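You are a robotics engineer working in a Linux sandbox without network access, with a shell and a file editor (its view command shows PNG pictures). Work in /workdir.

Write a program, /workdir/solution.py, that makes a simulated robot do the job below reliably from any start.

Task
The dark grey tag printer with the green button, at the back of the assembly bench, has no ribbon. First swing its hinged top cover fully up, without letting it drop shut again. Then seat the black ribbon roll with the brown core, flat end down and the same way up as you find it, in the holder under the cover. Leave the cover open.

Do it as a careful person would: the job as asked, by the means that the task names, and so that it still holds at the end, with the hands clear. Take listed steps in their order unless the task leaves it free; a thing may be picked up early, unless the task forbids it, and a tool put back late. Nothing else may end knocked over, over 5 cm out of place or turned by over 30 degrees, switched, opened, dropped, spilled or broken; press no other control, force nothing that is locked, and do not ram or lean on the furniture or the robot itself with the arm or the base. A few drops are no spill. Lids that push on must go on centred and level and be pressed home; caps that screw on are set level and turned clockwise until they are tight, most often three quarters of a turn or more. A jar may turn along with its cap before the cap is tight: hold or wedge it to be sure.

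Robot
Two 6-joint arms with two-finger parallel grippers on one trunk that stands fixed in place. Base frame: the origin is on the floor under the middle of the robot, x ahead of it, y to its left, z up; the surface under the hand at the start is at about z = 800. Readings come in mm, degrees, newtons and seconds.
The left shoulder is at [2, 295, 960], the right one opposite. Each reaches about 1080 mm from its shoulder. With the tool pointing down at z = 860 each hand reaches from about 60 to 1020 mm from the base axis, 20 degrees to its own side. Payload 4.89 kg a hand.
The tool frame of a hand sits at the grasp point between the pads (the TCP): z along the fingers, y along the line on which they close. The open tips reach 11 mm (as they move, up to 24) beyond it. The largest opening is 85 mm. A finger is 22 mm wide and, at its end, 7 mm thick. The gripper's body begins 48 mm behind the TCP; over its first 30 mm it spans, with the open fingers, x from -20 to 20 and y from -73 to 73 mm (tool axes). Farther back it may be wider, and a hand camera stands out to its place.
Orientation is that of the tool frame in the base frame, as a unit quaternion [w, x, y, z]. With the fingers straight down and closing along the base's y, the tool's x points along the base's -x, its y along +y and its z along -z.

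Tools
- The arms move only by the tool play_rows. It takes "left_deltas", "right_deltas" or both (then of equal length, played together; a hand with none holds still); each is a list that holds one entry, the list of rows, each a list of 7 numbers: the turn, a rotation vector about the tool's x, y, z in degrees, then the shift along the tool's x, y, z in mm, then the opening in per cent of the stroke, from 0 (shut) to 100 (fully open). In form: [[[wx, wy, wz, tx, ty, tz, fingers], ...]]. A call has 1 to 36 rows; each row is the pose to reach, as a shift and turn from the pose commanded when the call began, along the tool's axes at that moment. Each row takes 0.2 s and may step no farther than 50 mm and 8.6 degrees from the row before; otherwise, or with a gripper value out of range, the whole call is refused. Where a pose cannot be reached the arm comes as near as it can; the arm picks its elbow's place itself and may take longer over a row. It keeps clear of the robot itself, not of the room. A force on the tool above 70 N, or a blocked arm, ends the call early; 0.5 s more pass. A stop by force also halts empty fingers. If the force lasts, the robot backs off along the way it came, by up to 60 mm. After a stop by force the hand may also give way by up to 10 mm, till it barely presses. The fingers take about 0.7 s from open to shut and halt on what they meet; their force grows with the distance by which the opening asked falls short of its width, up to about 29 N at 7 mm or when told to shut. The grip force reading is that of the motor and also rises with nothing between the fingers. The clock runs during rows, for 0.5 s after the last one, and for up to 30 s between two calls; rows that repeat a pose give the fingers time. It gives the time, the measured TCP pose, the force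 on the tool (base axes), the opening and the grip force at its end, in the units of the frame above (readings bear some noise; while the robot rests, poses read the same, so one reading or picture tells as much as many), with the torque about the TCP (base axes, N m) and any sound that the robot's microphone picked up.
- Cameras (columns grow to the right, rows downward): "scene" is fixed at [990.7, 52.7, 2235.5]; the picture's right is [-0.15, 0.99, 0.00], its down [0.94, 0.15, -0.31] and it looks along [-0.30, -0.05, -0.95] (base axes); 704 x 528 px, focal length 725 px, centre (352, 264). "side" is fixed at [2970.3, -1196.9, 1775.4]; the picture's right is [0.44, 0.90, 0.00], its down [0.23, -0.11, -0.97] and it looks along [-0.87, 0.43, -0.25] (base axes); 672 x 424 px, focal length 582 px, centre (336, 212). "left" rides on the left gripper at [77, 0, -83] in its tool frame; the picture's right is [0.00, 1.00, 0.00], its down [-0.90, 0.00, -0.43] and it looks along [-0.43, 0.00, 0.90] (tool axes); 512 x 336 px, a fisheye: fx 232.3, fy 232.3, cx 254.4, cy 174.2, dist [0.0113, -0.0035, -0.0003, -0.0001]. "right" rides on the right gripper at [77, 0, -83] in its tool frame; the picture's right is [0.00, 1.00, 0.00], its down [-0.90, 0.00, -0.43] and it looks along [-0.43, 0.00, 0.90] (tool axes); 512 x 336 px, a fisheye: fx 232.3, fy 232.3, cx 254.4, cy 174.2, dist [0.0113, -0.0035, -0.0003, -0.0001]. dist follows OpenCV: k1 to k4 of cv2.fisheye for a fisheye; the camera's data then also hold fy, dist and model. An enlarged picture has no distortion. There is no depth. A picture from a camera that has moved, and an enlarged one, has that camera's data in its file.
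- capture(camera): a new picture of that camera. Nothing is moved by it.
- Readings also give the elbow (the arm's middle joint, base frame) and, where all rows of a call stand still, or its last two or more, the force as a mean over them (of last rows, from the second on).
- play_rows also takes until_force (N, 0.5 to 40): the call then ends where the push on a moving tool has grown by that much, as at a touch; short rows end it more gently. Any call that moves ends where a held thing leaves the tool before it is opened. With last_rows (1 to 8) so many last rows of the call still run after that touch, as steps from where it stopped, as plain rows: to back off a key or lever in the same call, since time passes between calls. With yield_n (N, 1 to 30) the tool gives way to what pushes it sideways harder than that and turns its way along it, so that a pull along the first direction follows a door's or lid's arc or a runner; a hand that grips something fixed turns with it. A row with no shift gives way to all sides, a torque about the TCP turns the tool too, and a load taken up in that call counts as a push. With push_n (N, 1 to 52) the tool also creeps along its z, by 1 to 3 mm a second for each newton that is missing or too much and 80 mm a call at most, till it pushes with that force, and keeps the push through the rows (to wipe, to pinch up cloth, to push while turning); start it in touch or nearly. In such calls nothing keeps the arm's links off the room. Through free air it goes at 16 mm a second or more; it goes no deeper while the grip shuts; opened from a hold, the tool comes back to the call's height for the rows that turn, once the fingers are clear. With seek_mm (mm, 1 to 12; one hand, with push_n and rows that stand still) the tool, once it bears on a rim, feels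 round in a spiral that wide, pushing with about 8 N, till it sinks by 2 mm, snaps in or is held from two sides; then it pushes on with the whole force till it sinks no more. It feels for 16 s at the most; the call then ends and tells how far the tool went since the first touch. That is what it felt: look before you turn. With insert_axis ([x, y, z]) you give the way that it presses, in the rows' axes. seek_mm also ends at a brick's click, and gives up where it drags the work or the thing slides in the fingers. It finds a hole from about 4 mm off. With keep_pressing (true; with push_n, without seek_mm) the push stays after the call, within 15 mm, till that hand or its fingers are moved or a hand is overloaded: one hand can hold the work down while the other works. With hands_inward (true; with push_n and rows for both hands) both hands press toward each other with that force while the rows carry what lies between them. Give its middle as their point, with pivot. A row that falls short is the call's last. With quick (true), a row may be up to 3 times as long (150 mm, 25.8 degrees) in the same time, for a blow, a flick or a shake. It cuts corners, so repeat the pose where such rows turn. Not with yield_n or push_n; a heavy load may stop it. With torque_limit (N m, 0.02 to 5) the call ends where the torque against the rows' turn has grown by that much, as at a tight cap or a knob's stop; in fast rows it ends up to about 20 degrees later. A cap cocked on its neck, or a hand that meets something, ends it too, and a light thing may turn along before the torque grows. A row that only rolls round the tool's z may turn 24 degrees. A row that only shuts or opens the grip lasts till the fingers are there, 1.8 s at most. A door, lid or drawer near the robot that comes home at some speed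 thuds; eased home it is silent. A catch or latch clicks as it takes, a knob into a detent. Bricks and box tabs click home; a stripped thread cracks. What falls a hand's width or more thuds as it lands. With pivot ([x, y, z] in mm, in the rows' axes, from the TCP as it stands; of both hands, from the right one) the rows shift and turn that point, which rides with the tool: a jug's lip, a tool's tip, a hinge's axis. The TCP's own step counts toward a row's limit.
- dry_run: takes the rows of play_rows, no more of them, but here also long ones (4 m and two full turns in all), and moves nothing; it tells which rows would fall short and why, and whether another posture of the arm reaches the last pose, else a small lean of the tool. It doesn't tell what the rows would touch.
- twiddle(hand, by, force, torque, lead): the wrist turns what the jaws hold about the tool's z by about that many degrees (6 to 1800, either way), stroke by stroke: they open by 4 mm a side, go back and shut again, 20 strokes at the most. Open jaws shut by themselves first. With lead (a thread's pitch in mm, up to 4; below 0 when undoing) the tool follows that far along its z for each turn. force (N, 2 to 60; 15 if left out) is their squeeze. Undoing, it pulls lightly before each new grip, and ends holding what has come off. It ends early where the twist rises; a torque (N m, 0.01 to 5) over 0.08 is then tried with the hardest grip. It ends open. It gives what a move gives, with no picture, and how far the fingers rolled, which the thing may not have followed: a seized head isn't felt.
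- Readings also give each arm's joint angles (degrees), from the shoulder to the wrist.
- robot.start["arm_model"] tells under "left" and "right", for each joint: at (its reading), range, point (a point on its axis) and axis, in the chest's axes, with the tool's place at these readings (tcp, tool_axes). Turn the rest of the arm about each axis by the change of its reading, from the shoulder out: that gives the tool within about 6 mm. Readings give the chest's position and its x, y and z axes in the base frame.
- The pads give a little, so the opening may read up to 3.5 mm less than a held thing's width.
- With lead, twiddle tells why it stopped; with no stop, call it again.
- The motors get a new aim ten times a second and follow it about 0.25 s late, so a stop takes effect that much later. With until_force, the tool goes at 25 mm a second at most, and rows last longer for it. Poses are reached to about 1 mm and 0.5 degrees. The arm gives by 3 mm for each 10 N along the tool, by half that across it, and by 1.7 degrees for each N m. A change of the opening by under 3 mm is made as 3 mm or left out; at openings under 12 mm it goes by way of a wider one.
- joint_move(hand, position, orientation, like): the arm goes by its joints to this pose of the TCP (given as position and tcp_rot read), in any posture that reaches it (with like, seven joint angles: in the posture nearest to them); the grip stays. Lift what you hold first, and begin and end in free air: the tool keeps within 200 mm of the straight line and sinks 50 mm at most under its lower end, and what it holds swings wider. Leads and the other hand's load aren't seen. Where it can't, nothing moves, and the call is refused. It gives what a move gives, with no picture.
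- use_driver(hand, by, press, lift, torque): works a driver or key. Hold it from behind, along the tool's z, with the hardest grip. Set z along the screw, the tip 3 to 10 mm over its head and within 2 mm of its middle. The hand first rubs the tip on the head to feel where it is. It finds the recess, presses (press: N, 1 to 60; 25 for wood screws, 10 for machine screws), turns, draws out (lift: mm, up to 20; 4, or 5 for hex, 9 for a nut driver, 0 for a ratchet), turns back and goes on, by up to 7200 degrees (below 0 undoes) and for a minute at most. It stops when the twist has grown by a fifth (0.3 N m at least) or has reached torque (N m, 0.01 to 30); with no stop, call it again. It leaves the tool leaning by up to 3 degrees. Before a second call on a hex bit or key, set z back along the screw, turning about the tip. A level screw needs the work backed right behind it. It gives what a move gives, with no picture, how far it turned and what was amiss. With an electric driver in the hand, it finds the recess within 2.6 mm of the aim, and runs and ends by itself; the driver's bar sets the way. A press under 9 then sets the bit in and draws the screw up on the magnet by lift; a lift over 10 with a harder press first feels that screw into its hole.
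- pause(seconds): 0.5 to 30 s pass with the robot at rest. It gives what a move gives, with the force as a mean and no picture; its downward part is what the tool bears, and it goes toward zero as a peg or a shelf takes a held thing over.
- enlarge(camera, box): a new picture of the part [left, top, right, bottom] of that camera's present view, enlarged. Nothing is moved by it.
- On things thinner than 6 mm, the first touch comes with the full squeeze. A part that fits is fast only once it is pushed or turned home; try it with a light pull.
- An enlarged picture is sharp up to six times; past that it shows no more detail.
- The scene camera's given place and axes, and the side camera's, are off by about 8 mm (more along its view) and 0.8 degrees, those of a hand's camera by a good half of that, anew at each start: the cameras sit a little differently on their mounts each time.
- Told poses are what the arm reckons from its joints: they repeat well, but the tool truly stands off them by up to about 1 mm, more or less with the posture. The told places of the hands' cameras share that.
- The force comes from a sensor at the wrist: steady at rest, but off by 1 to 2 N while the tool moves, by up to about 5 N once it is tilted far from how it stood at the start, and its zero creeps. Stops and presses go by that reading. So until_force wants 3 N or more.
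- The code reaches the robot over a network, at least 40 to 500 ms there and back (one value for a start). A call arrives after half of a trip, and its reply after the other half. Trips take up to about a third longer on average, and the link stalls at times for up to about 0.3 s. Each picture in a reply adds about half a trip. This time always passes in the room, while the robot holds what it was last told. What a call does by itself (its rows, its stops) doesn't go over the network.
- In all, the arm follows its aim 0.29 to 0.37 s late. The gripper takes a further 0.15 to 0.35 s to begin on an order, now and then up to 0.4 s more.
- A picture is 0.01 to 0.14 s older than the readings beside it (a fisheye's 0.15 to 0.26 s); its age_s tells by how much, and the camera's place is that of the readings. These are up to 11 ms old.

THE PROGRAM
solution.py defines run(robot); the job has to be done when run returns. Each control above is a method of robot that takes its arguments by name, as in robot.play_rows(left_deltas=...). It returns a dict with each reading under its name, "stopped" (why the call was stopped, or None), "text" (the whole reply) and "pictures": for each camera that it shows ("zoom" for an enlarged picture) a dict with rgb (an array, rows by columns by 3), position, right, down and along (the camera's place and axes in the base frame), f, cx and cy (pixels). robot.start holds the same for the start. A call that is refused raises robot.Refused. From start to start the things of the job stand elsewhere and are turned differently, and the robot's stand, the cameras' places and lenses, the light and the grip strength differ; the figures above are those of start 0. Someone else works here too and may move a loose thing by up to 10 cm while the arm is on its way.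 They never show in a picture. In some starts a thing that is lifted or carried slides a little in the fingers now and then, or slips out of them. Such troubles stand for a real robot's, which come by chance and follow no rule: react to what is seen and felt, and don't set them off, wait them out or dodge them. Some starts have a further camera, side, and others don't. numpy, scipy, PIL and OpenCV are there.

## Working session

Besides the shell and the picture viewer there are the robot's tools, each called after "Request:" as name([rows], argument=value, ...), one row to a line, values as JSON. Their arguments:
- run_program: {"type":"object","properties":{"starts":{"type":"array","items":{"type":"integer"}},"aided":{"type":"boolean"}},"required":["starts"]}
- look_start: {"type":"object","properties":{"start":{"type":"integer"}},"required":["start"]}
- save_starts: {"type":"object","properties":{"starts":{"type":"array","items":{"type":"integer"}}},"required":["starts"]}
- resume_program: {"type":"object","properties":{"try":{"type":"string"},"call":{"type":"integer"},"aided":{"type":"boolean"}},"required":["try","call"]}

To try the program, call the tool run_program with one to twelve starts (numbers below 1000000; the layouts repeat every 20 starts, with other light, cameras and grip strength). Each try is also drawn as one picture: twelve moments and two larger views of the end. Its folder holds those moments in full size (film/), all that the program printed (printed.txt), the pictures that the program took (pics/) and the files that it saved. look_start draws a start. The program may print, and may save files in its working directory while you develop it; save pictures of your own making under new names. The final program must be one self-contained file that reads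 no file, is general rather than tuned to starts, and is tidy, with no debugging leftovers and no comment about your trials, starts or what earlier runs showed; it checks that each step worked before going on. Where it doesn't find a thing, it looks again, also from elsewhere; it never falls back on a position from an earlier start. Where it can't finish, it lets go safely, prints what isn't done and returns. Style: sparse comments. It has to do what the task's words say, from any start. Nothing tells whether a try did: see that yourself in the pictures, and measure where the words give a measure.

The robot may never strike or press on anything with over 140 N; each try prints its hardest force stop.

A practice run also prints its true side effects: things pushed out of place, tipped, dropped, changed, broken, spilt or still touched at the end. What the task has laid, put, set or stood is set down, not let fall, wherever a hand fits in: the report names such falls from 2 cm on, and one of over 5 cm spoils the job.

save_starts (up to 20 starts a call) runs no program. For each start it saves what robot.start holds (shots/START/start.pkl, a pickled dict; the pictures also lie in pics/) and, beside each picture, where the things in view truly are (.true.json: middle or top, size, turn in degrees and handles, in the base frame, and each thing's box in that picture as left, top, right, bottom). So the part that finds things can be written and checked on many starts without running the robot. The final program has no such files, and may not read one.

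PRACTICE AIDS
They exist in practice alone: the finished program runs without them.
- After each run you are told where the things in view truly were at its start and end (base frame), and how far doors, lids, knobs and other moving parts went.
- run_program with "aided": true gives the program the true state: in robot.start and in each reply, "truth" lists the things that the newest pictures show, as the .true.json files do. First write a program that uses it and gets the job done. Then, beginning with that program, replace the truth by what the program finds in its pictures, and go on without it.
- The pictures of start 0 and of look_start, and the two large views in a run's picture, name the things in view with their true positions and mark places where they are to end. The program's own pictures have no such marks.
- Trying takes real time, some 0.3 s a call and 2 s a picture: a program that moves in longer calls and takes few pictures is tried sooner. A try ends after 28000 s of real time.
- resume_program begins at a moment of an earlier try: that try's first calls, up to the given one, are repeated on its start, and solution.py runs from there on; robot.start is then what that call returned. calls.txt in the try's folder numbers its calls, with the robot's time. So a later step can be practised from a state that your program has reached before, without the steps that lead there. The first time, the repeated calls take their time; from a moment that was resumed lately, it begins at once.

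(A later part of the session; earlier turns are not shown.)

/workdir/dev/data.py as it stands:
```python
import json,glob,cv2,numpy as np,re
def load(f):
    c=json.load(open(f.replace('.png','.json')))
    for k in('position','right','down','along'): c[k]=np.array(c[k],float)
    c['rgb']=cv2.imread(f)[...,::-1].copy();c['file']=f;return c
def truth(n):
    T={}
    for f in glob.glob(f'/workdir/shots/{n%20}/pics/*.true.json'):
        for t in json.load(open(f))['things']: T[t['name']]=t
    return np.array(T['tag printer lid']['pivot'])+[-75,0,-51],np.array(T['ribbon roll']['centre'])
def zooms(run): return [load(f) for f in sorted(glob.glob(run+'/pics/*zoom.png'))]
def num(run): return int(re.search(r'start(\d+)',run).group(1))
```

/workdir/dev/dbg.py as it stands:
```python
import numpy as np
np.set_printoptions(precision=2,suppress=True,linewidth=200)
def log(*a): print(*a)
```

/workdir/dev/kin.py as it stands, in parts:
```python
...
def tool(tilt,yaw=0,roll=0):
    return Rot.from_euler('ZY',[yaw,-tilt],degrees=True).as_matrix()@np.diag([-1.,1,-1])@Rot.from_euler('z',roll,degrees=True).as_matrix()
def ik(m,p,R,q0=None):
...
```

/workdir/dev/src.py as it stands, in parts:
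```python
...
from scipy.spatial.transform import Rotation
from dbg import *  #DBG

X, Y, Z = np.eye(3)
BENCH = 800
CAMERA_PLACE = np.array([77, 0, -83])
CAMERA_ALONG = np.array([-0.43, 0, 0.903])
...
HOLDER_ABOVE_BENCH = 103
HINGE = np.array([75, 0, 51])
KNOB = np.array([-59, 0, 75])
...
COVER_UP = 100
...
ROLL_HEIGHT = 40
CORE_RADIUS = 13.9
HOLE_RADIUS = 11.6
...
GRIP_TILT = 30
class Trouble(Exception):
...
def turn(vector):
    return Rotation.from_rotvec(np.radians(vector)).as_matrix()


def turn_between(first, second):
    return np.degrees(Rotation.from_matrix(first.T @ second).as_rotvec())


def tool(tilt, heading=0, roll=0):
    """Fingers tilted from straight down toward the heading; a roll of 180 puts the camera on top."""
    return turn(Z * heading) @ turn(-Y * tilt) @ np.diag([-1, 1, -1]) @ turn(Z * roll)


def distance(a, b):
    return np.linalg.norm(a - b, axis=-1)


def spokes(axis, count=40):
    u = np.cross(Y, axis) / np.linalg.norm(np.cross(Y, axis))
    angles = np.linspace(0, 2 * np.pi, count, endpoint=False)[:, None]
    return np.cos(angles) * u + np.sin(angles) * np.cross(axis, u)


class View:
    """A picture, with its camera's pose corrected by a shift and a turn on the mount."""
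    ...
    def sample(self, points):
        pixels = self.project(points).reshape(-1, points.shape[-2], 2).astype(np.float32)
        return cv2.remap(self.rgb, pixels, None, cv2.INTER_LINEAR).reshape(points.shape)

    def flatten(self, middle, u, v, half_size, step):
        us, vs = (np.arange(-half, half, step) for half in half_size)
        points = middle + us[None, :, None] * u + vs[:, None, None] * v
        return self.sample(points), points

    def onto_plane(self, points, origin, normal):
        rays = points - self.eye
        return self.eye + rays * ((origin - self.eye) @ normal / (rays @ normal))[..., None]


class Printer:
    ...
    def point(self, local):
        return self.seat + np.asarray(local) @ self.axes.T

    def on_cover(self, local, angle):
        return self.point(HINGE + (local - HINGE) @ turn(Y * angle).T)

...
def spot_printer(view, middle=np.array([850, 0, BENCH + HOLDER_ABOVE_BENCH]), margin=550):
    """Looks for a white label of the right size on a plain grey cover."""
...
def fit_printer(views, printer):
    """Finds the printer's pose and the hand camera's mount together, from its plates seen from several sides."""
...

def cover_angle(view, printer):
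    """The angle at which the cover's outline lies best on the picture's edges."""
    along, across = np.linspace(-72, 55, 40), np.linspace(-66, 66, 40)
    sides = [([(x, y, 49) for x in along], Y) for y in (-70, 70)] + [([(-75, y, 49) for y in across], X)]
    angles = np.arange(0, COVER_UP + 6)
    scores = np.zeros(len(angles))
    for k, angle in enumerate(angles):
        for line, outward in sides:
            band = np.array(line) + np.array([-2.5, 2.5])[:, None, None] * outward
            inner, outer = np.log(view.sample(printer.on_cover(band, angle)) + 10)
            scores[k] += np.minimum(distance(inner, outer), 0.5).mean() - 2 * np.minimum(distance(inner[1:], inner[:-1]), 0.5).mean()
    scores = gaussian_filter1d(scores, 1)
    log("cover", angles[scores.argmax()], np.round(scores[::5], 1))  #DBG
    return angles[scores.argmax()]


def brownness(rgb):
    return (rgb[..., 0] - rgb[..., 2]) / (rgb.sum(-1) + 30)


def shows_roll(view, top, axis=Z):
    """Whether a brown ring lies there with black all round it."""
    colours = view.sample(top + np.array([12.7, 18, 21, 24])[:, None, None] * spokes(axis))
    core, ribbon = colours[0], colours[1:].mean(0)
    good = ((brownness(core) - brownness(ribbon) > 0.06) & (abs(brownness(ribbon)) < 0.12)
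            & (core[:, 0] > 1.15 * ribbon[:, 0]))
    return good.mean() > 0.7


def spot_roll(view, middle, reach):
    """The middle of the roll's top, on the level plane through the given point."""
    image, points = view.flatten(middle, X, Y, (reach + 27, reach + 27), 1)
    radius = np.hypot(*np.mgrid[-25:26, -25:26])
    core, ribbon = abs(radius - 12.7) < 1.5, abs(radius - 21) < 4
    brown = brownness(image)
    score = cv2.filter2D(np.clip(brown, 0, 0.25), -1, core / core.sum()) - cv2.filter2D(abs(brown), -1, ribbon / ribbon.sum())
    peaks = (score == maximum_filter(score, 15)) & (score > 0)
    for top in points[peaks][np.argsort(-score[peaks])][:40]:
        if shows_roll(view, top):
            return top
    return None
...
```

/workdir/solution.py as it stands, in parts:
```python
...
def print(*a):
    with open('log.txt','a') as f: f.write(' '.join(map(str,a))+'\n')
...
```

View /tmp/m.png

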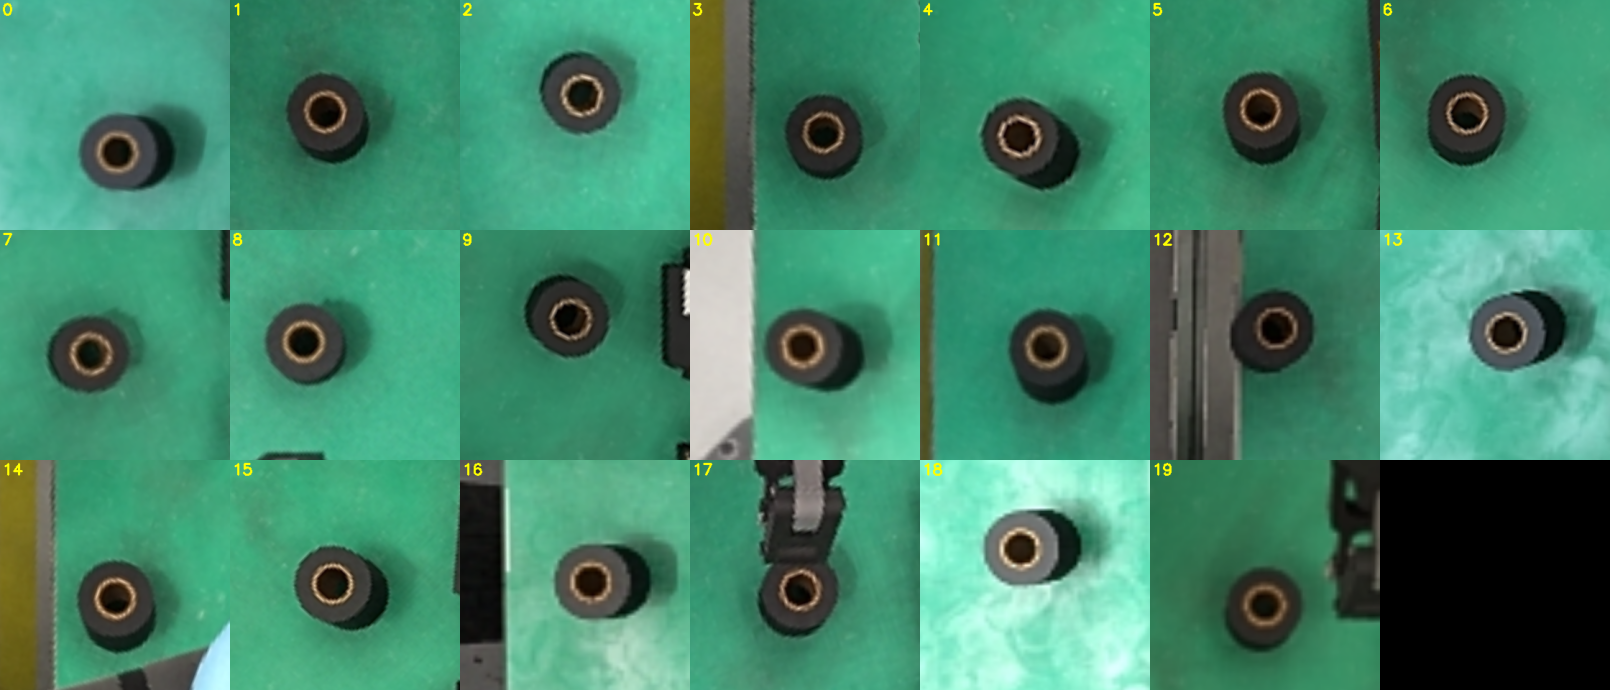

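```bash
cd /workdir/dev; cat > /tmp/t6.py <<'E'
import sys;sys.path.insert(0,'/workdir/dev')
from data import *
from src import *
def stats(view,top):
    colours = view.sample(top + np.array([12.7, 18, 21, 24,6])[:, None, None] * spokes(Z))
    core, ribbon,hole = colours[0], colours[1:4].mean(0),colours[4]
    return np.percentile(brownness(core)-brownness(ribbon),25),np.percentile(abs(brownness(ribbon)),75),np.percentile(core[:,0]/(ribbon[:,0]+1),25),np.percentile(core[:,0]/(hole[:,0]+1),25)
fs=[f'/workdir/shots/{n}/pics/000_scene.png' for n in range(20)]+sorted(glob.glob('/workdir/runs/00[67]*/pics/000_scene.png'))
for f in fs:
    n=int(re.search(r'(shots/|start)(\d+)',f).group(2))
    S,c=truth(n);view=View(load(f))
    image, points = view.flatten(np.array([550,0,840.]), X, Y, (477,477), 1)
    radius = np.hypot(*np.mgrid[-25:26, -25:26])
    core, ribbon = abs(radius - 12.7) < 1.5, abs(radius - 21) < 4
    brown = brownness(image)
    score = cv2.filter2D(np.clip(brown, -0.1, 0.25), -1, core / core.sum()) - cv2.filter2D(np.maximum(brown,-brown/2), -1, ribbon / ribbon.sum())
    peaks = (score == maximum_filter(score, 15)) & (score > -0.05)
    P=points[peaks][np.argsort(-score[peaks])];sc=np.sort(score[peaks])[::-1]
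    k=np.nonzero(distance(P,c+20*Z)<45)[0][0]
    st=np.array([stats(view,p) for p in P[:100]]);ok=(st[:,1]<.15)&(st[:,2]>1.1)&(np.arange(len(st))!=k)
    print(n,k,round(float(sc[k]),2),st[k],' other:',st[ok][np.argmax(st[ok][:,0])] if ok.any() else '',P[:100][ok][np.argmax(st[ok][:,0])] if ok.any() else '')
E
python3 /tmp/t6.py
```

```text
0 0 0.09 [0.1  0.04 1.12 1.94]  other: [0.02 0.06 1.11 0.5 ] [683. 251. 840.]
1 0 0.13 [0.12 0.05 1.27 3.27]  other:  
2 7 0.1 [0.11 0.04 1.04 2.24]  other: [0.   0.01 1.25 0.55] [652. 110. 840.]
3 2 0.13 [0.12 0.05 1.23 3.22]  other: [0.02 0.05 1.21 0.65] [288. 397. 840.]
4 0 0.11 [0.08 0.07 0.91 1.05]  other:  
5 0 0.13 [0.12 0.07 1.34 2.87]  other:  
6 0 0.13 [0.11 0.06 0.92 1.7 ]  other:  
7 1 0.11 [0.11 0.06 1.17 1.13]  other: [0.02 0.04 1.28 0.53] [493. 133. 840.]
8 0 0.13 [0.12 0.03 1.45 5.66]  other: [0.01 0.05 1.21 0.59] [690. 140. 840.]
9 0 0.11 [0.1  0.06 0.91 2.96]  other:  
10 0 0.12 [0.11 0.07 1.3  1.46]  other: [0.01 0.02 1.26 0.34] [ 180. -353.  840.]
11 0 0.11 [0.13 0.04 1.61 1.74]  other: [0.01 0.06 1.22 0.7 ] [668. 175. 840.]
12 0 0.12 [0.1  0.06 0.89 1.97]  other:  
13 0 0.06 [0.07 0.05 0.69 1.69]  other: [0.03 0.05 2.36 0.97] [529.  32. 840.]
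14 0 0.13 [0.12 0.07 1.3  2.54]  other:  
15 0 0.13 [0.12 0.05 0.99 2.27]  other:  
16 0 0.11 [0.08 0.05 0.86 1.54]  other:  
17 0 0.12 [0.11 0.07 1.02 2.29]  other:  
18 0 0.1 [0.07 0.02 0.74 1.22]  other:  
19 0 0.12 [0.11 0.11 1.41 1.2 ]  other: [0.   0.05 1.2  0.39] [ 784. -188.  840.]
0 0 0.09 [0.1  0.04 1.12 1.94]  other: [0.02 0.06 1.11 0.5 ] [683. 251. 840.]
21 1 0.13 [0.12 0.02 1.12 5.18]  other: [0.   0.12 1.12 0.7 ] [ 480. -145.  840.]
22 3 0.11 [0.12 0.09 1.19 1.74]  other: [0.02 0.08 1.11 0.87] [ 107. -444.  840.]
25 0 0.13 [0.12 0.02 0.96 2.64]  other:  
27 0 0.11 [0.11 0.03 0.95 3.34]  other:  
31 0 0.13 [0.13 0.05 1.44 1.76]  other: [0.01 0.02 1.1  0.39] [596. 168. 840.]
32 0 0.13 [0.13 0.12 1.53 1.67]  other: [0.01 0.06 1.15 0.31] [ 859. -273.  840.]
39 0 0.12 [0.1  0.08 1.11 1.5 ]  other: [0.   0.03 1.15 0.32] [136. 285. 840.]
43 0 0.14 [0.12 0.06 1.34 1.82]  other:  
46 0 0.12 [0.1  0.07 0.91 3.17]  other:  
48 1 0.11 [0.11 0.06 1.42 2.69]  other: [0.01 0.02 1.21 0.44] [463. 391. 840.]
57 0 0.13 [0.13 0.06 1.56 2.37]  other: [0.02 0.06 1.14 0.51] [524. 215. 840.]
```

```bash
cd /workdir/dev; sed -i 's/ok=(st\[:,1\]<.15)&(st\[:,2\]>1.1)&/ok=(st[:,1]<.15)\&(st[:,0]>0.025)\&/' /tmp/t6.py; python3 /tmp/t6.py | awk -F'other:' '{print substr($1,1,3), $2}' | grep '\['; cat > /tmp/t7.py <<'E'
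import sys;sys.path.insert(0,'/workdir/dev')
from data import *
import json
for f in glob.glob('/workdir/shots/0/pics/*scene.true.json'):
    for t in json.load(open(f))['things']: print(t['name'],t.get('centre'),t.get('size'))
E
python3 /tmp/t7.py
```

```text
0 0  [0.06 0.12 0.9  0.97] [ 681. -412.  840.]
1 0  [0.04 0.11 0.93 0.93] [ 657. -477.  840.]
2 7  [0.05 0.1  0.66 0.59] [600. -44. 840.]
3 2  [0.18 0.11 0.96 0.97] [267. 174. 840.]
4 0  [0.07 0.12 0.93 0.94] [ 669. -422.  840.]
5 0  [0.06 0.13 0.73 0.88] [327. 177. 840.]
6 0  [0.03 0.06 0.87 0.95] [ 603. -477.  840.]
7 1  [0.05 0.13 0.81 0.51] [ 471. -148.  840.]
8 0  [0.05 0.01 0.82 0.95] [ 622. -434.  840.]
9 0  [0.05 0.1  0.51 0.32] [ 421. -131.  840.]
10   [0.05 0.09 0.92 1.05] [ 682. -431.  840.]
11   [0.06 0.09 0.94 0.92] [ 729. -428.  840.]
12   [0.04 0.12 0.87 0.6 ] [ 521. -317.  840.]
13   [0.03 0.05 2.36 0.97] [529.  32. 840.]
14   [0.17 0.15 0.91 0.93] [261.  -5. 840.]
15   [0.05 0.11 0.94 1.01] [ 729. -414.  840.]
16   [0.05 0.1  1.   1.  ] [ 687. -431.  840.]
17   [0.05 0.11 0.84 0.55] [553. -45. 840.]
18   [0.05 0.12 0.95 0.98] [ 668. -444.  840.]
19   [0.08 0.03 0.98 0.23] [571. 201. 840.]
0 0  [0.06 0.12 0.9  0.97] [ 681. -412.  840.]
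21   [0.13 0.14 1.03 0.96] [ 253. -419.  840.]
22   [0.15 0.14 0.95 0.97] [239. 228. 840.]
25   [0.03 0.01 0.94 0.82] [ 642. -425.  840.]
27   [0.03 0.1  0.93 0.98] [ 621. -477.  840.]
31   [0.04 0.02 0.86 1.  ] [ 653. -440.  840.]
32   [0.04 0.14 0.47 0.32] [ 474. -172.  840.]
39   [0.05 0.09 0.94 0.98] [ 638. -424.  840.]
43   [0.03 0.01 0.84 0.87] [ 618. -446.  840.]
46   [0.06 0.11 0.8  0.59] [ 553. -151.  840.]
48   [0.15 0.12 0.96 0.98] [ 276. -215.  840.]
57   [0.06 0.1  0.95 0.98] [ 680. -395.  840.]
tag printer lid [891.0, 25.0, 952.0] None
ribbon roll [491.0, 18.0, 820.0] [54.0, 54.0, 40.0]
tag printer ribbon seat None [60.0, 60.0]
control unit lid [619.0, -204.0, 832.0] None
control unit [620.0, -204.0, 815.0] [120.0, 80.0, 30.0]
control unit lid [619.0, -54.0, 832.0] None
```

```bash
cd /workdir/dev; cat > /tmp/reach2.py <<'E'
import sys;sys.path.insert(0,'/workdir/dev')
from kin import *
np.set_printoptions(precision=0,suppress=True,linewidth=150)
m=S['arm_model']['left']
top=[19.5, 52.8, 0.0, 54.0, 135.3, 99.4, -163.0];und=[20.9, 60.5, 0.0, 51.9, 186.3, 110.4, 5.5]
CAM=np.array([77,0,-83.]);AL=np.array([-.43,0,.903])
def at(t,T,d): return np.array(t)-T@AL*d-T@CAM,T
for sx,sy in ((945,75),(945,25),(945,-25),(995,25)):
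    s=np.array([sx,sy,903.]);tg=s+[-35,-20,20]
    for name,(p,T),q0 in (('seat',(s+[-4,0,39],tool(30,0,180)),top),('over',(s+[-4,0,105],tool(30,0,180)),top),('over35',(s+[-4,0,105],tool(35,0,180)),top),('knob40',(s+[-12,0,155],tool(30)),und),('push',(s+[62,0,150],tool(75)),und),
        ('v1',at(tg,tool(12),270),und),('v2',at(tg,tool(20,0,-90),270),und),('v2b',at(tg,tool(25,0,90),270),und),('v3',at(tg+[0,-20,0],tool(35,0,180),250),top),('lidtop',at(s+[50,0,90],tool(55,0,180),300),top),('lidund',at(s+[55,0,100],tool(20),320),und)):
        q,e=ik(m,p,T,q0);print(sx,sy,name,p,q[3].round(),round(e,1))
E
python3 /tmp/reach2.py
```

```text
945 75 seat [941.  75. 942.] 47.0 0.0
945 75 over [ 941.   75. 1008.] 41.0 0.0
945 75 over35 [ 941.   75. 1008.] 47.0 0.0
945 75 knob40 [ 933.   75. 1058.] 38.0 0.0
945 75 push [1007.   75. 1053.] 44.0 0.0
945 75 v1 [ 838.   55. 1072.] 35.0 0.0
945 75 v2 [ 855.   16. 1074.] 36.0 0.0
945 75 v2b [ 842.   94. 1069.] 59.0 0.0
945 75 v3 [ 853.   35. 1057.] 60.0 0.0
945 75 lidtop [ 871.   75. 1143.] 68.0 0.0
945 75 lidund [ 873.   75. 1176.] 12.0 0.0
945 25 seat [941.  25. 942.] 38.0 0.0
945 25 over [ 941.   25. 1008.] 31.0 0.0
945 25 over35 [ 941.   25. 1008.] 39.0 0.0
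945 25 knob40 [ 933.   25. 1058.] 27.0 0.0
945 25 push [1007.   25. 1053.] 35.0 0.0
945 25 v1 [ 838.    5. 1072.] 23.0 0.0
945 25 v2 [ 855.  -34. 1074.] 22.0 0.0
945 25 v2b [ 842.   44. 1069.] 53.0 0.0
945 25 v3 [ 853.  -15. 1057.] 53.0 0.0
945 25 lidtop [ 871.   25. 1143.] 62.0 0.0
945 25 lidund [ 873.   25. 1176.] 2.0 12.0
945 -25 seat [941. -25. 942.] 26.0 0.0
945 -25 over [ 941.  -25. 1008.] 15.0 0.0
945 -25 over35 [ 941.  -25. 1008.] 27.0 0.0
945 -25 knob40 [ 933.  -25. 1058.] 2.0 0.8
945 -25 push [1007.  -25. 1053.] 20.0 0.0
945 -25 v1 [ 838.  -45. 1072.] 2.0 5.4
945 -25 v2 [ 855.  -84. 1074.] 2.0 8.2
945 -25 v2b [ 842.   -6. 1069.] 44.0 0.0
945 -25 v3 [ 853.  -65. 1057.] 44.0 0.0
945 -25 lidtop [ 871.  -25. 1143.] 55.0 0.0
945 -25 lidund [ 873.  -25. 1176.] 2.0 28.8
995 25 seat [991.  25. 942.] 5.0 0.0
995 25 over [ 991.   25. 1008.] 2.0 11.0
995 25 over35 [ 991.   25. 1008.] 9.0 0.0
995 25 knob40 [ 983.   25. 1058.] 2.0 16.5
995 25 push [1057.   25. 1053.] 2.0 6.4
995 25 v1 [ 888.    5. 1072.] 2.0 17.9
995 25 v2 [ 905.  -34. 1074.] 2.0 18.8
995 25 v2b [ 892.   44. 1069.] 37.0 0.0
995 25 v3 [ 903.  -15. 1057.] 38.0 0.0
995 25 lidtop [ 921.   25. 1143.] 50.0 0.0
995 25 lidund [ 923.   25. 1176.] 2.0 41.9
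```

```bash
cd /workdir/dev; python3 - <<'E'
s=open('src.py').read()
a=s.index('def cover_angle');
s=s[:a]+'''def cover_angle(view, printer):
    """The angle at which the cover's outline lies best on the picture's edges."""
    along, across = np.linspace(-72, 55, 40), np.linspace(-66, 66, 40)
    sides = [([(x, y, 48) for x in along], 1.5 * np.sign(y) * Y) for y in (-70, 70)]
    sides.append(([(-75, y, 48) for y in across], -X))
    angles = np.arange(8, COVER_UP + 6)
    scores = np.zeros((len(angles), 3))
    for k, angle in enumerate(angles):
        for n, (line, outward) in enumerate(sides):
            band = np.array(line) + np.array([-3, -1, 1])[:, None, None] * outward
            deep, inner, outer = np.log(view.sample(printer.on_cover(band, angle)) + 10)
            scores[k, n] = np.mean(np.minimum(distance(inner, outer), 0.3) - np.minimum(distance(inner, deep), 0.3))
    scores = gaussian_filter1d(scores.sum(1), 1)
    log("cover", angles[scores.argmax()], scores.max())  #DBG
    return angles[scores.argmax()] if scores.max() > 0.2 else 0


def brownness(rgb):
    return (rgb[..., 0] - rgb[..., 2]) / (rgb.sum(-1) + 30)


def shows_roll(view, top):
    """Whether a brown ring lies there, with a hole in it and colourless ribbon all round it."""
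    colours = view.sample(top + np.array([4, 8, 12.7, 18, 21, 24])[:, None, None] * spokes(Z))
    hole, core, ribbon = colours[:2], colours[2], colours[3:].mean(0)
    good = (brownness(core) - brownness(ribbon) > 0.05) & (abs(brownness(ribbon)) < 0.15)
    return good.mean() > 0.72 and np.median(core[:, 0]) > 1.4 * np.percentile(hole[..., 0], 25)


def spot_rolls(view, middle, reach):
    """Places on the level plane through the given point that look like the roll's top, the best first."""
    image, points = view.flatten(middle, X, Y, (reach + 27, reach + 27), 1)
    radius = np.hypot(*np.mgrid[-25:26, -25:26])
    core, ribbon = abs(radius - 12.7) < 1.5, abs(radius - 21) < 4
    brown = brownness(image)
    score = (cv2.filter2D(np.clip(brown, -0.1, 0.25), -1, core / core.sum())
             - cv2.filter2D(np.maximum(brown, -brown / 2), -1, ribbon / ribbon.sum()))
    peaks = (score == maximum_filter(score, 15)) & (score > 0.02)
    return [top for top in points[peaks][np.argsort(-score[peaks])][:60] if shows_roll(view, top)]


def fit_top(view, top):
    """Refines the middle of the roll's top, its distance too, from the outer edge of the core."""
    for slack in (4, 2.5, 1.5):
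        radii = CORE_RADIUS + np.arange(-slack, slack, 0.05)
        points = top + radii[None, :, None] * spokes(Z)[:, None]
        slope = gaussian_filter1d(view.sample(points)[..., 0], 6, axis=1, order=1, mode="nearest")
        edge = points[np.arange(len(points)), slope.argmin(1)]
        top = least_squares(lambda at: distance(view.onto_plane(edge, at, Z), at) - CORE_RADIUS,
                            top, loss="soft_l1", f_scale=0.2).x
    return top


def see_roll(view, near, reach, drops=(0,)):
    """The middle of the roll's top in a close view, or None."""
    for drop in drops:
        for spot in spot_rolls(view, near - drop * Z, reach):
            top = fit_top(view, spot)
            if distance(top, spot) < 0.07 * distance(view.eye, spot) and shows_roll(view, top):
                log("roll", top, truth_text())  #DBG
                return top
    log("no roll near", near, truth_text())  #DBG
    return None


def fit_axis(view, top, about):
    """The roll's axis, from how much of its hole can be seen through; it can only lean about the jaws' line."""
    points = (top + np.sqrt(np.linspace(0.02, 0.85, 25))[:, None, None] * HOLE_RADIUS * spokes(Z, 60)).reshape(-1, 3)
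    brown = brownness(view.sample(points))
    brown -= brown.mean()
    axes = [turn(about * lean) @ Z for lean in np.arange(-30, 30.1, 0.5)]
    scores = []
    for axis in axes:
        bottom = top - ROLL_HEIGHT * axis
        wall = distance(view.onto_plane(points, bottom, axis), bottom) > HOLE_RADIUS
        scores.append(brown @ wall / (np.linalg.norm(brown) * (np.linalg.norm(wall - wall.mean()) + 1)))
    log("axis", -30 + 0.5 * np.argmax(scores), max(scores))  #DBG
    return axes[np.argmax(scores)] if max(scores) > 0.5 else Z


class Arm:
    def __init__(self, robot, side):
        self.robot, self.side = robot, side
        self.sign = 1 if side == "left" else -1
        self.mount = np.zeros(6)
        self.opening = 100
        self.read(robot.start)

    def read(self, reply):
        w, *xyz = reply[self.side + "_tcp_rot"]
        self.axes = Rotation.from_quat([*xyz, w]).as_matrix()
        self.position = np.array(reply[self.side + "_position"])
        self.gap = reply[self.side + "_finger_gap"]
        self.wrist = reply[self.side + "_joint angles"][-1]

    def rows(self, poses):
        rows = [np.r_[turn_between(self.axes, axes), (position - self.position) @ self.axes, self.opening].tolist()
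                for position, axes in poses]
        return {self.side + "_deltas": [rows]}

    def path(self, position, axes, step):
        swing = swing_between(self.axes[:, 2], axes[:, 2])
        twist = turn_between(turn(swing) @ self.axes, axes)[2]
        # The wrist can make half a turn only one way round.
        if abs(twist) > 135 and abs(twist - self.wrist) > 180:
            twist -= np.copysign(360, twist)
        count = int(max(distance(position, self.position) / step, np.hypot(np.linalg.norm(swing), twist) / 8)) + 1
        return [(self.position + (position - self.position) * t, turn(swing * t) @ self.axes @ turn(Z * twist * t))
                for t in np.arange(1, count + 1) / count]

    def play(self, poses, **options):
        """Whether the hand got to the last pose without a stop."""
        for first in range(0, len(poses), 36):
            reply = self.robot.play_rows(**self.rows(poses[first:first + 36]), **options)
            self.read(reply)
            log_move(self, reply, poses[first:first + 36][-1][0])  #DBG
            if reply["stopped"] or distance(self.position, poses[first:first + 36][-1][0]) > 10:
                return False
        return True

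    def move(self, position, axes=None, step=35, **options):
        return self.play(self.path(position, self.axes if axes is None else axes, step), **options)

    def go(self, position, axes=None):
        if not self.move(position, axes):
            raise Trouble(f"the {self.side} arm could not get where it had to")

    def feel(self, position, force=4):
        return self.move(position, step=2.5, until_force=force)

    def grip(self, opening):
        self.opening = opening
        self.play([(self.position, self.axes)])

    def reaches(self, poses):
        return "fall short" not in self.robot.dry_run(**self.rows(poses))["text"]

    def park(self):
        self.go(np.array([330, 600 * self.sign, 1250]), tool(0))

    def aim(self, target, axes, away):
        self.move(target - axes @ (CAMERA_PLACE + away * CAMERA_ALONG), axes)

    def look(self, box=(129, 40, 379, 290)):
        self.read(self.robot.pause(seconds=0.5))
        reply = self.robot.enlarge(camera=self.side, box=list(box))
        keep_truth(reply)  #DBG
        return View(reply["pictures"]["zoom"], self.mount)


def wide_views(robot, left, right):
    yield View(robot.start["pictures"]["scene"])
    left.park()
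    right.park()
    yield View(robot.capture(camera="scene")["pictures"]["scene"])
    for arm, y in ((left, 0), (right, -200), (left, 250)):
        (right if arm is left else left).park()
        arm.aim(np.array([880, y, BENCH + 150]), tool(15), 520)
        yield arm.look()


def survey_printer(arm, printer):
    views = []
    for target, tilt, roll, away in (([-35, -40, 20], 35, 180, 250), ([-55, -20, 20], 30, 0, 260),
                                     ([-35, -20, 20], 25, -90, 270), ([-75, -20, 10], 35, 0, 220)):
        arm.aim(printer.point(target), printer.tool(tilt, roll), away)
        views.append(arm.look())
    printer, arm.mount = fit_printer(views, printer) or (None, arm.mount)
    return printer


def locate_printer(robot, left, right):
    """The printer and the arm on its side."""
    for view in wide_views(robot, left, right):
        printer = spot_printer(view)
        for _ in range(2):
            if printer:
                arm, other = (left, right) if printer.seat[1] >= 0 else (right, left)
                other.park()
                printer = survey_printer(arm, printer)
            if printer and printer.seat[1] * arm.sign > -15:
                return arm, printer
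    raise Trouble("the printer was not found")


def lift_by_knob(arm, printer, start):
    poses = [(printer.on_cover(KNOB, angle), printer.tool(70 - angle))
             for angle in start + np.r_[0:6, 7, 10, 13, 16:41:4] if angle <= 40]
    knob, axes = poses[0]
    arm.opening = 50
    arm.go(knob - 70 * axes[:, 2], axes)
    arm.go(knob - 35 * axes[:, 2], axes)
    if arm.feel(knob, 6):
        arm.grip(0)
        if 10 < arm.gap < 24:
            arm.play(poses)
        arm.grip(50)
    arm.go(arm.position - 50 * arm.axes[:, 2])


def push_cover(arm, printer, start, force):
    """Shut fingers raise the cover from below, the last degrees gently, up to its stop."""
    axes = printer.tool(75)

    def under(angle):
        return printer.on_cover(HINGE + [angle / 4 - 128, 0, -2], angle) + axes @ [11, 0, -24]

    arm.opening = 0
    arm.go(printer.point([-155, 0, 97]), axes)
    if (arm.move(under(start - 8), step=5, until_force=6)
            and arm.play([(under(angle), axes) for angle in np.r_[start - 8:90:4, 92]])):
        arm.feel(under(COVER_UP + 4), force)
    arm.opening = 100
    arm.go(arm.position - printer.axes @ [70, 0, -15])


def open_cover(arm, printer):
    angle = 0
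    for attempt in range(6):
        if angle < 26:
            lift_by_knob(arm, printer, angle)
            arm.go(printer.point([-155, 0, 175]), printer.tool(50))
        else:
            push_cover(arm, printer, angle, 4 + 2 * attempt)
            arm.aim(printer.point([50, 0, 100]), printer.tool(55, 180), 300)
        angle = cover_angle(arm.look(), printer)
        if angle > COVER_UP - 3:
            return
    raise Trouble("the cover would not stay fully up")


def grip_point(top, heading):
    return top + turn(Z * heading) @ [-4, 0, -1]


def grip_heading(arm, top, view=None):
    """A heading from which the arm reaches the roll, with bare bench under both fingers if there is one."""
    def cluttered(heading):
        feet = [(x, side * y, -ROLL_HEIGHT / 2) for x in range(-10, 21, 5) for y in range(38, 55, 4) for side in (-1, 1)]
        red, green, _ = view.sample(top + np.array(feet) @ turn(Z * heading).T).T
        return round(5 * np.mean(green < 1.1 * red))

    headings = [arm.sign * heading for heading in (0, 20, 40, -20, 60, 80, -40, 100)]
    for heading in sorted(headings, key=cluttered) if view else headings:
        axes = tool(GRIP_TILT, heading, 180)
        if arm.reaches([(grip_point(top, heading) + height * Z, axes) for height in (130, 60, 0)]):
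            return heading
    return None


def roll_guesses(robot, level, last):
    if last is not None:
        yield np.r_[last[:2], level]
    for picture in (robot.capture(camera="scene")["pictures"]["scene"], robot.start["pictures"]["scene"]):
        yield from spot_rolls(View(picture), np.array([520, 0, level]), 450)[:2]
    for x, y in ((400, 0), (400, -220), (400, 220), (600, 220), (600, 0), (600, -220)):
        yield np.array([x, y, level])


def find_roll(arm, level, last):
    for guess in roll_guesses(arm.robot, level, last):
        heading = grip_heading(arm, guess)
        if heading is not None and arm.move(guess + 200 * Z, tool(GRIP_TILT, heading, 180)):
            view = arm.look()
            top = see_roll(view, guess, 220)
            if top is not None:
                return np.r_[top[:2], level], view
    raise Trouble("no upright roll was found")


def pick_roll(arm, top, view):
    """Comes down in stages and shuts the fingers only round a roll that is still where it was seen."""
    for _ in range(5):
        heading = grip_heading(arm, top, view)
        if heading is None:
            raise Trouble("the roll is out of reach")
        for height in (110, 28, 0):
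            target = grip_point(top, heading) + height * Z
            arrived = arm.move(target, tool(GRIP_TILT, heading, 180)) if height else arm.feel(target)
            view = arm.look()
            before, top = top, see_roll(view, top, 120)
            if not arrived or top is None or distance(top[:2], before[:2]) > 4:
                break
        else:
            arm.grip(0)
            if 50 < arm.gap < 58:
                return True
            arm.grip(100)
        arm.go(np.r_[arm.position[:2], before[2] + 130])
        view = arm.look()
        top = see_roll(view, before, 160)
        if top is None:
            break
    return False


def carry_roll(arm, printer):
    axes = printer.tool(GRIP_TILT, 180)
    low = printer.point([-200, 0, ROLL_HEIGHT + 70 - HOLDER_ABOVE_BENCH])
    for position, axes in ((np.r_[arm.position[:2], low[2]], None), (low, axes),
                           (printer.point([-140, 0, 105]), axes), (printer.point([-4, 0, 105]), axes)):
        if not arm.move(position, axes, step=25) or arm.gap < 45:
            return False
    return True


def seat_roll(arm, printer):
    """Stands the held roll on the holder's floor and lets go; where it meets the rim, it tries a little aside."""
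    for x, y in ((0, 0), (0, 0), (3, 0), (-3, 0), (0, 3), (0, -3)):
        for height in (22, 17, -5):
            view = arm.look()
            top = see_roll(view, arm.position, 20, (0, 7, 14))
            if top is None:
                return False
            axis = fit_axis(view, top, arm.axes[:, 1])
            upright = turn(swing_between(axis, Z))
            to_foot = upright @ (top - ROLL_HEIGHT * axis - arm.position)
            target = printer.point([x, y, height]) - to_foot
            arrived = arm.move(target, upright @ arm.axes, step=15) if height > 0 else arm.feel(target)
        foot = arm.position + to_foot - printer.seat
        log("foot", foot, arrived)  #DBG
        if not arrived and foot[2] < 5:
            arm.grip(80)
            return True
        arm.move(arm.position + 12 * Z)
    return False


def is_seated(arm, printer):
    arm.go(printer.point([-30, 0, 130]), printer.tool(GRIP_TILT, 180))
    wanted = printer.point(ROLL_HEIGHT * Z)
    top = see_roll(arm.look(), wanted, 40)
    return top is not None and distance(top[:2], wanted[:2]) < 5 and abs(top[2] - wanted[2]) < 5


def load_roll(arm, printer):
    level, last = printer.seat[2] - HOLDER_ABOVE_BENCH + ROLL_HEIGHT, None
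    for _ in range(5):
        arm.opening = 100
        arm.go(printer.point([-170, 0, 170]), printer.tool(GRIP_TILT, 180)) if last is None else None
        if pick_roll(arm, *find_roll(arm, level, last)) and carry_roll(arm, printer):
            seat_roll(arm, printer)
            arm.go(np.r_[arm.position[:2], printer.seat[2] + 110])
            if is_seated(arm, printer):
                return
        last = arm.position
        arm.go(np.r_[last[:2], max(last[2], level + 200)])
    raise Trouble("the roll could not be seated")


def run(robot):
    left, right = Arm(robot, "left"), Arm(robot, "right")
    try:
        arm, printer = locate_printer(robot, left, right)
        open_cover(arm, printer)
        load_roll(arm, printer)
        arm.aim(printer.point([50, 0, 100]), printer.tool(55, 180), 300)
        if cover_angle(arm.look(), printer) <= COVER_UP - 3:
            raise Trouble("the cover is no longer fully up")
        arm.go(np.array([450, 300 * arm.sign, 1250]), tool(75, 0, 170 * arm.sign))
        print("Done: the cover is open and the roll is seated.")
    except (Trouble, robot.Refused) as trouble:
        print("Not done:", trouble)
'''
s=s.replace('''def tool(tilt''','''def swing_between(first, second):
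    normal = np.cross(first, second)
    return normal * np.degrees(np.arctan2(np.linalg.norm(normal), first @ second)) / (np.linalg.norm(normal) + 1e-12)


def tool(tilt''')
open('src.py','w').write(s)
E
cat > dbg.py <<'E'
import numpy as np
np.set_printoptions(precision=1,suppress=True,linewidth=200)
_T={}
def log(*a):
    with open('log.txt','a') as f: f.write(' '.join(f'{x:.2f}' if isinstance(x,(float,np.floating)) else str(x) for x in a)+'\n')
def keep_truth(r):
    _T['t']=r.get('truth',[])
def truth_text():
    for t in _T.get('t',[]):
        if t['name']=='ribbon roll': return f"TRUE {t['centre']} tilt {t.get('tilt')}"
    return ''
def log_move(arm,r,goal):
    log('t',r['time'],arm.side[0],arm.position,'err',arm.position-goal,'F',r[arm.side+'_contact_force'],'gap',arm.gap,(r['stopped'] or '')[:110],r.get('heard') or '','SHORT' if 'reach' in r['text'] else '')
E
cat > build.py <<'E'
import sys,re
s=open('/workdir/dev/src.py').read()
if sys.argv[1]=='dbg':
    s=s.replace('from dbg import *  #DBG\n',open('/workdir/dev/dbg.py').read())
else:
    s=''.join(l for l in s.splitlines(True) if '#DBG' not in l)
open('/workdir/solution.py','w').write(s)
compile(s,'solution.py','exec')
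E
cp ../solution.py aided_collect.py; python3 build.py dbg
```

```text
(no output)
```

Request:
run_program(starts=[0,21,32], aided=true)

```text
start 0: the program ran to its end; ended at 182 s after 80 calls; force stops 0; side effects: none; picture: runs/008_start0/film.png
truly, at the start (base frame, mm): tag printer lid middle [891.0, 25.0, 952.0], turned to -0.0 degrees (shut 0.0, open 100.0); ribbon roll middle [491.0, 18.0, 820.0], turned -69.0 degrees; tag printer ribbon seat top [895.0, 25.0, 903.0], turned -90.0 degrees; control unit lid middle [619.0, -204.0, 832.0], turned to -0.0 degrees (shut 0.0, open 110.0); control unit middle [620.0, -204.0, 815.0], turned -93.0 degrees; control unit lid middle [619.0, -54.0, 832.0], turned to -0.0 degrees (shut 0.0, open 110.0)
truly, at the end (base frame, mm): tag printer lid middle [891.0, 25.0, 952.0], turned to -0.0 degrees (shut 0.0, open 100.0); ribbon roll middle [491.0, 18.0, 820.0], turned -69.0 degrees; tag printer ribbon seat top [895.0, 25.0, 903.0], turned -90.0 degrees; tag printer power switch middle [778.0, -60.0, 860.0], turned to 0.0 degrees (shut 0.0, open 90.0); tag printer print button middle [850.0, -70.0, 902.0], slid to -0.0 (shut 0.0, open 5.0); control unit lid middle [619.0, -54.0, 832.0], turned to -0.0 degrees (shut 0.0, open 110.0); control unit middle [620.0, -54.0, 815.0], turned -86.0 degrees; sensor middle [655.0, 111.0, 812.0], turned -94.0 degrees; counting scale tare button middle [767.0, 205.0, 852.0], slid to -0.0 (shut 0.0, open 5.0); screwdriver charger power switch middle [855.0, -205.0, 862.0], turned to 0.0 degrees (shut 0.0, open 90.0); sensor middle [585.0, 111.0, 812.0], turned -90.0 degrees; electric screwdriver middle [930.0, -228.0, 978.0], turned -90.0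 degrees; control unit lid middle [619.0, -204.0, 832.0], turned to -0.0 degrees (shut 0.0, open 110.0); control unit middle [620.0, -204.0, 815.0], turned -93.0 degrees; screwdriver direction switch middle [952.0, -226.0, 1064.0], slid to -0.0 (shut 0.0, open 10.0); loaded housing middle [675.0, 241.0, 811.0], turned -87.0 degrees
truly, parts that move: tag printer lid turns from 0 (shut) to 100 (open) degrees: -0 at the start, -0 to -0 on the way, -0 at the end; control unit lid turns from 0 (shut) to 110 (open) degrees: -0 at the start, -0 to -0 on the way, -0 at the end; control unit lid turns from 0 (shut) to 110 (open) degrees: -0 at the start, -0 to -0 on the way, -0 at the end; tag printer print button slides from 0 (shut) to 5 (open) mm: -0 at the start, -0 to -0 on the way, -0 at the end; tag printer power switch turns from 0 (shut) to 90 (open) degrees: 0 at the start, 0 to 0 on the way, 0 at the end; screwdriver direction switch slides from 0 (shut) to 10 (open) mm: -0 at the start, -0 to -0 on the way, -0 at the end; counting scale tare button slides from 0 (shut) to 5 (open) mm: -0 at the start, -0 to -0 on the way, -0 at the end; screwdriver charger power switch turns from 0 (shut) to 90 (open) degrees: 0 at the start, 0 to 0 on the way, 0 at the end
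Not done: the printer was not found

start 21: the program ran to its end; ended at 24 s after 14 calls; force stops 0; side effects: none; picture: runs/008_start21/film.png
truly, at the start (base frame, mm): tag printer lid middle [891.0, -25.0, 952.0], turned to -0.0 degrees (shut 0.0, open 100.0); ribbon roll middle [364.0, -121.0, 820.0], turned 107.0 degrees; loaded housing middle [500.0, 135.0, 811.0], turned -90.0 degrees; circuit board middle [500.0, 135.0, 810.0], turned -90.0 degrees; sensor middle [490.0, 5.0, 812.0], turned -90.0 degrees; loaded housing middle [580.0, 135.0, 811.0], turned -87.0 degrees; circuit board middle [580.0, 135.0, 810.0], turned -87.0 degrees; cover middle [504.0, 277.0, 805.0], turned -89.0 degrees; sensor middle [560.0, 5.0, 812.0], turned -94.0 degrees; tray middle [540.0, 275.0, 811.0], turned -91.0 degrees; cover middle [577.0, 273.0, 805.0], turned -89.0 degrees; control unit lid middle [524.0, -160.0, 832.0], turned to -0.0 degrees (shut 0.0, open 110.0)
truly, at the end (base frame, mm): tag printer lid middle [891.0, -25.0, 952.0], turned to -0.0 degrees (shut 0.0, open 100.0); ribbon roll middle [364.0, -121.0, 820.0], turned 107.0 degrees; tag printer print button middle [850.0, -120.0, 902.0], slid to -0.0 (shut 0.0, open 5.0); tag printer power switch middle [778.0, -110.0, 860.0], turned to 0.0 degrees (shut 0.0, open 90.0); electric screwdriver middle [930.0, -278.0, 978.0], turned -90.0 degrees; screwdriver direction switch middle [952.0, -276.0, 1064.0], slid to -0.0 (shut 0.0, open 10.0); screwdriver charger power switch middle [855.0, -255.0, 862.0], turned to 0.0 degrees (shut 0.0, open 90.0); counting scale tare button middle [767.0, 155.0, 852.0], slid to -0.0 (shut 0.0, open 5.0); sensor middle [560.0, 5.0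, 812.0], turned -94.0 degrees; control unit lid middle [524.0, -160.0, 832.0], turned to -0.0 degrees (shut 0.0, open 110.0); control unit middle [525.0, -160.0, 815.0], turned -86.0 degrees; sensor middle [490.0, 5.0, 812.0], turned -90.0 degrees; loaded housing middle [580.0, 135.0, 811.0], turned -87.0 degrees; circuit board middle [580.0, 135.0, 810.0], turned -87.0 degrees; counting scale pan middle [900.0, 230.0, 877.0], slid to -0.0 (shut -1.0, open 9.0); control unit lid middle [524.0, -310.0, 832.0], turned to -0.0 degrees (shut 0.0, open 110.0)
truly, parts that move: tag printer lid turns from 0 (shut) to 100 (open) degrees: -0 at the start, -0 to -0 on the way, -0 at the end; control unit lid turns from 0 (shut) to 110 (open) degrees: -0 at the start, -0 to -0 on the way, -0 at the end; tag printer print button slides from 0 (shut) to 5 (open) mm: -0 at the start, -0 to -0 on the way, -0 at the end; tag printer power switch turns from 0 (shut) to 90 (open) degrees: 0 at the start, 0 to 0 on the way, 0 at the end; screwdriver direction switch slides from 0 (shut) to 10 (open) mm: -0 at the start, -0 to -0 on the way, -0 at the end; screwdriver charger power switch turns from 0 (shut) to 90 (open) degrees: 0 at the start, 0 to 0 on the way, 0 at the end; counting scale tare button slides from 0 (shut) to 5 (open) mm: -0 at the start, -0 to -0 on the way, -0 at the end; control unit lid turns from 0 (shut) to 110 (open) degrees: -0 at the start, -0 to -0 on the way, -0 at the end
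Not done: the right arm could not get where it had to

start 32: the program ran to its end; ended at 20 s after 14 calls; force stops 0; side effects: none; picture: runs/008_start32/film.png
truly, at the start (base frame, mm): tag printer lid middle [891.0, -25.0, 952.0], turned to -0.0 degrees (shut 0.0, open 100.0); ribbon roll middle [302.0, -191.0, 820.0], turned 170.0 degrees; control unit lid middle [489.0, -310.0, 832.0], turned to -0.0 degrees (shut 0.0, open 110.0); control unit lid middle [489.0, -160.0, 832.0], turned to -0.0 degrees (shut 0.0, open 110.0); control unit middle [490.0, -310.0, 815.0], turned -93.0 degrees; control unit middle [490.0, -160.0, 815.0], turned -86.0 degrees
truly, at the end (base frame, mm): tag printer lid middle [891.0, -25.0, 952.0], turned to -0.0 degrees (shut 0.0, open 100.0); ribbon roll middle [302.0, -191.0, 820.0], turned 170.0 degrees; tag printer print button middle [850.0, -120.0, 902.0], slid to -0.0 (shut 0.0, open 5.0); tag printer power switch middle [778.0, -110.0, 860.0], turned to 0.0 degrees (shut 0.0, open 90.0); electric screwdriver middle [930.0, -278.0, 978.0], turned -90.0 degrees; screwdriver direction switch middle [952.0, -276.0, 1064.0], slid to -0.0 (shut 0.0, open 10.0); screwdriver charger power switch middle [855.0, -255.0, 862.0], turned to 0.0 degrees (shut 0.0, open 90.0); counting scale tare button middle [767.0, 155.0, 852.0], slid to -0.0 (shut 0.0, open 5.0); sensor middle [525.0, 5.0, 812.0], turned -94.0 degrees; control unit lid middle [489.0, -160.0, 832.0], turned to -0.0 degrees (shut 0.0, open 110.0); counting scale pan middle [900.0, 230.0, 877.0], slid to -0.0 (shut -1.0, open 9.0); control unit middle [490.0, -160.0, 815.0], turned -86.0 degrees; loaded housing middle [545.0,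 135.0, 811.0], turned -87.0 degrees; circuit board middle [545.0, 135.0, 810.0], turned -87.0 degrees; sensor middle [455.0, 5.0, 812.0], turned -90.0 degrees; control unit lid middle [489.0, -310.0, 832.0], turned to -0.0 degrees (shut 0.0, open 110.0)
truly, parts that move: tag printer lid turns from 0 (shut) to 100 (open) degrees: -0 at the start, -0 to -0 on the way, -0 at the end; control unit lid turns from 0 (shut) to 110 (open) degrees: -0 at the start, -0 to -0 on the way, -0 at the end; control unit lid turns from 0 (shut) to 110 (open) degrees: -0 at the start, -0 to -0 on the way, -0 at the end; tag printer print button slides from 0 (shut) to 5 (open) mm: -0 at the start, -0 to -0 on the way, -0 at the end; tag printer power switch turns from 0 (shut) to 90 (open) degrees: 0 at the start, 0 to 0 on the way, 0 at the end; screwdriver charger power switch turns from 0 (shut) to 90 (open) degrees: 0 at the start, 0 to 0 on the way, 0 at the end; counting scale tare button slides from 0 (shut) to 5 (open) mm: -0 at the start, -0 to -0 on the way, -0 at the end; counting scale pan slides from -1 (shut) to 9 (open) mm: -0 at the start, -0 to -0 on the way, -0 at the end
Not done: the right arm could not get where it had to
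```

```bash
cd /workdir; head -24 runs/008_start0/log.txt; echo; cat runs/008_start21/log.txt; cat runs/008_start21/calls.txt | cut -c1-200
```

```text
t 3.60 r [ 330.6 -599.8 1249.4] err [ 0.6  0.2 -0.6] F [-0.8, -0.1, -0.6] gap 85.10   
t 9.40 l [ 804.5    4.  1057.2] err [-0.   0.6 -0.2] F [-0.7, -0.3, 0.5] gap 85.10   
t 17.30 l [ 736.1   24.  1037.5] err [0.5 0.  0.5] F [-0.9, -0.8, 0.3] gap 85.10   
t 22.80 l [ 793.1  -15.3 1068.5] err [-0.2  0.3 -0.2] F [-1.0, -0.2, -0.2] gap 85.10   
t 28.50 l [741.6  23.  997. ] err [ 0.8 -0.9 -0.6] F [-0.8, -0.8, 0.1] gap 85.10   
t 36.20 l [ 330.5  599.6 1251.6] err [ 0.5 -0.4  1.6] F [-0.1, -0.6, 0.0] gap 85.10   
t 37.60 r [ 329.4 -599.7 1250.5] err [-0.6  0.3  0.5] F [-0.2, -0.4, -0.2] gap 85.10   
t 39.80 r [ 330.6 -600.7 1249.5] err [ 0.6 -0.7 -0.5] F [-0.7, -0.1, 0.1] gap 85.10   
t 45.10 l [ 750.3   72.7 1076.7] err [-53.6  68.   19.3] F [-0.6, 0.0, 0.1] gap 85.10   SHORT
t 52.50 l [ 735.4   26.3 1037. ] err [ 0.2  0.1 -0. ] F [-0.7, -0.6, -0.5] gap 85.10   
t 58.30 l [ 792.3  -14.2 1069.1] err [-0.1 -0.   0.4] F [-0.7, -0.6, -0.2] gap 85.10   
t 64.00 l [740.   26.4 997.4] err [-0.5  0.3 -0.2] F [-0.9, -0.6, 0.2] gap 85.10   
t 67.60 r [ 329.7 -599.8 1249.8] err [-0.3  0.2 -0.2] F [-0.1, 0.9, 0.5] gap 85.10   
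t 71.50 l [ 639.8    0.  1285.4] err [ 1.5  0.  -0. ] F [-0.6, -0.3, -0.3] gap 85.10   
t 75.20 r [ 329.5 -599.9 1250.4] err [-0.5  0.1  0.4] F [0.1, 0.4, -0.4] gap 85.10   
t 81.80 l [ 808.4  -23.7 1057.1] err [-1.5  0.3 -0.3] F [-0.9, 0.3, 0.0] gap 85.10   
t 89.60 l [ 740.7   -4.  1038.2] err [-0.   0.   1.2] F [-0.3, -0.7, 0.0] gap 85.10   
t 95.10 l [ 798.4  -43.  1068.8] err [-0.4  0.1  0.1] F [-0.8, -0.2, 0.2] gap 85.10   
t 100.80 l [746.6  -4.4 998.2] err [ 0.6 -0.4  0.6] F [-0.3, -0.1, 0.1] gap 85.10   
t 108.70 l [ 330.6  601.4 1248.9] err [ 0.6  1.4 -1.1] F [0.1, -0.7, -0.2] gap 85.10   
t 112.80 r [ 638.7 -200.5 1285. ] err [ 0.4 -0.5 -0.4] F [-0.9, -0.4, 0.1] gap 85.10   
t 119.30 r [ 330.3 -599.9 1250.4] err [0.3 0.1 0.4] F [-0.3, -0.3, -0.1] gap 85.10   
t 124.60 l [ 750.8   67.1 1078.2] err [-56.3  76.6  20.8] F [-0.9, -1.0, -0.3] gap 85.10   SHORT
t 132.00 l [ 738.3   10.9 1037.1] err [0.3 0.4 0.1] F [-0.7, 0.0, 0.1] gap 85.10   

t 4.00 l [ 329.5  599.9 1249.6] err [-0.5 -0.1 -0.4] F [0.1, -0.8, -0.4] gap 85.10   
t 9.30 r [ 738.   -72.5 1082.5] err [-42.  -17.8  25.1] F [-0.6, 0.6, 0.9] gap 85.10   SHORT
t 12.80 r [ 738.4  -73.2 1082.5] err [ 27.3 -39.1  45.5] F [0.5, 0.3, 0.7] gap 85.10   SHORT
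t 16.30 r [ 739.1  -73.9 1082.4] err [-29.7  -0.2  13.7] F [0.3, 0.6, 0.7] gap 85.10   SHORT
t 19.80 r [ 738.5  -74.7 1082.8] err [ 22.2 -40.6  85.2] F [0.1, 1.1, 0.4] gap 85.10   SHORT
fit [883.7 -31.6 896.6   0.6  -0.3   0.4  -1.5  -2.    0.6  -0.2] [0.2 0.1 0.3 0.1 0.3 0.2 0.4 0.2]
t 24.20 r [ 739.2  -75.2 1082.4] err [-19.8 -42.2  86.8] F [-0.1, 1.1, 1.2] gap 42.20   SHORT
1 4.0 s play_rows
2 9.3 s play_rows
3 10.8 s pause
4 11.3 s enlarge
5 12.8 s play_rows
6 14.3 s pause
7 14.8 s enlarge
8 16.3 s play_rows
9 17.8 s pause
10 18.2 s enlarge
11 19.8 s play_rows
12 21.3 s pause
13 21.7 s enlarge
14 24.2 s play_rows
```

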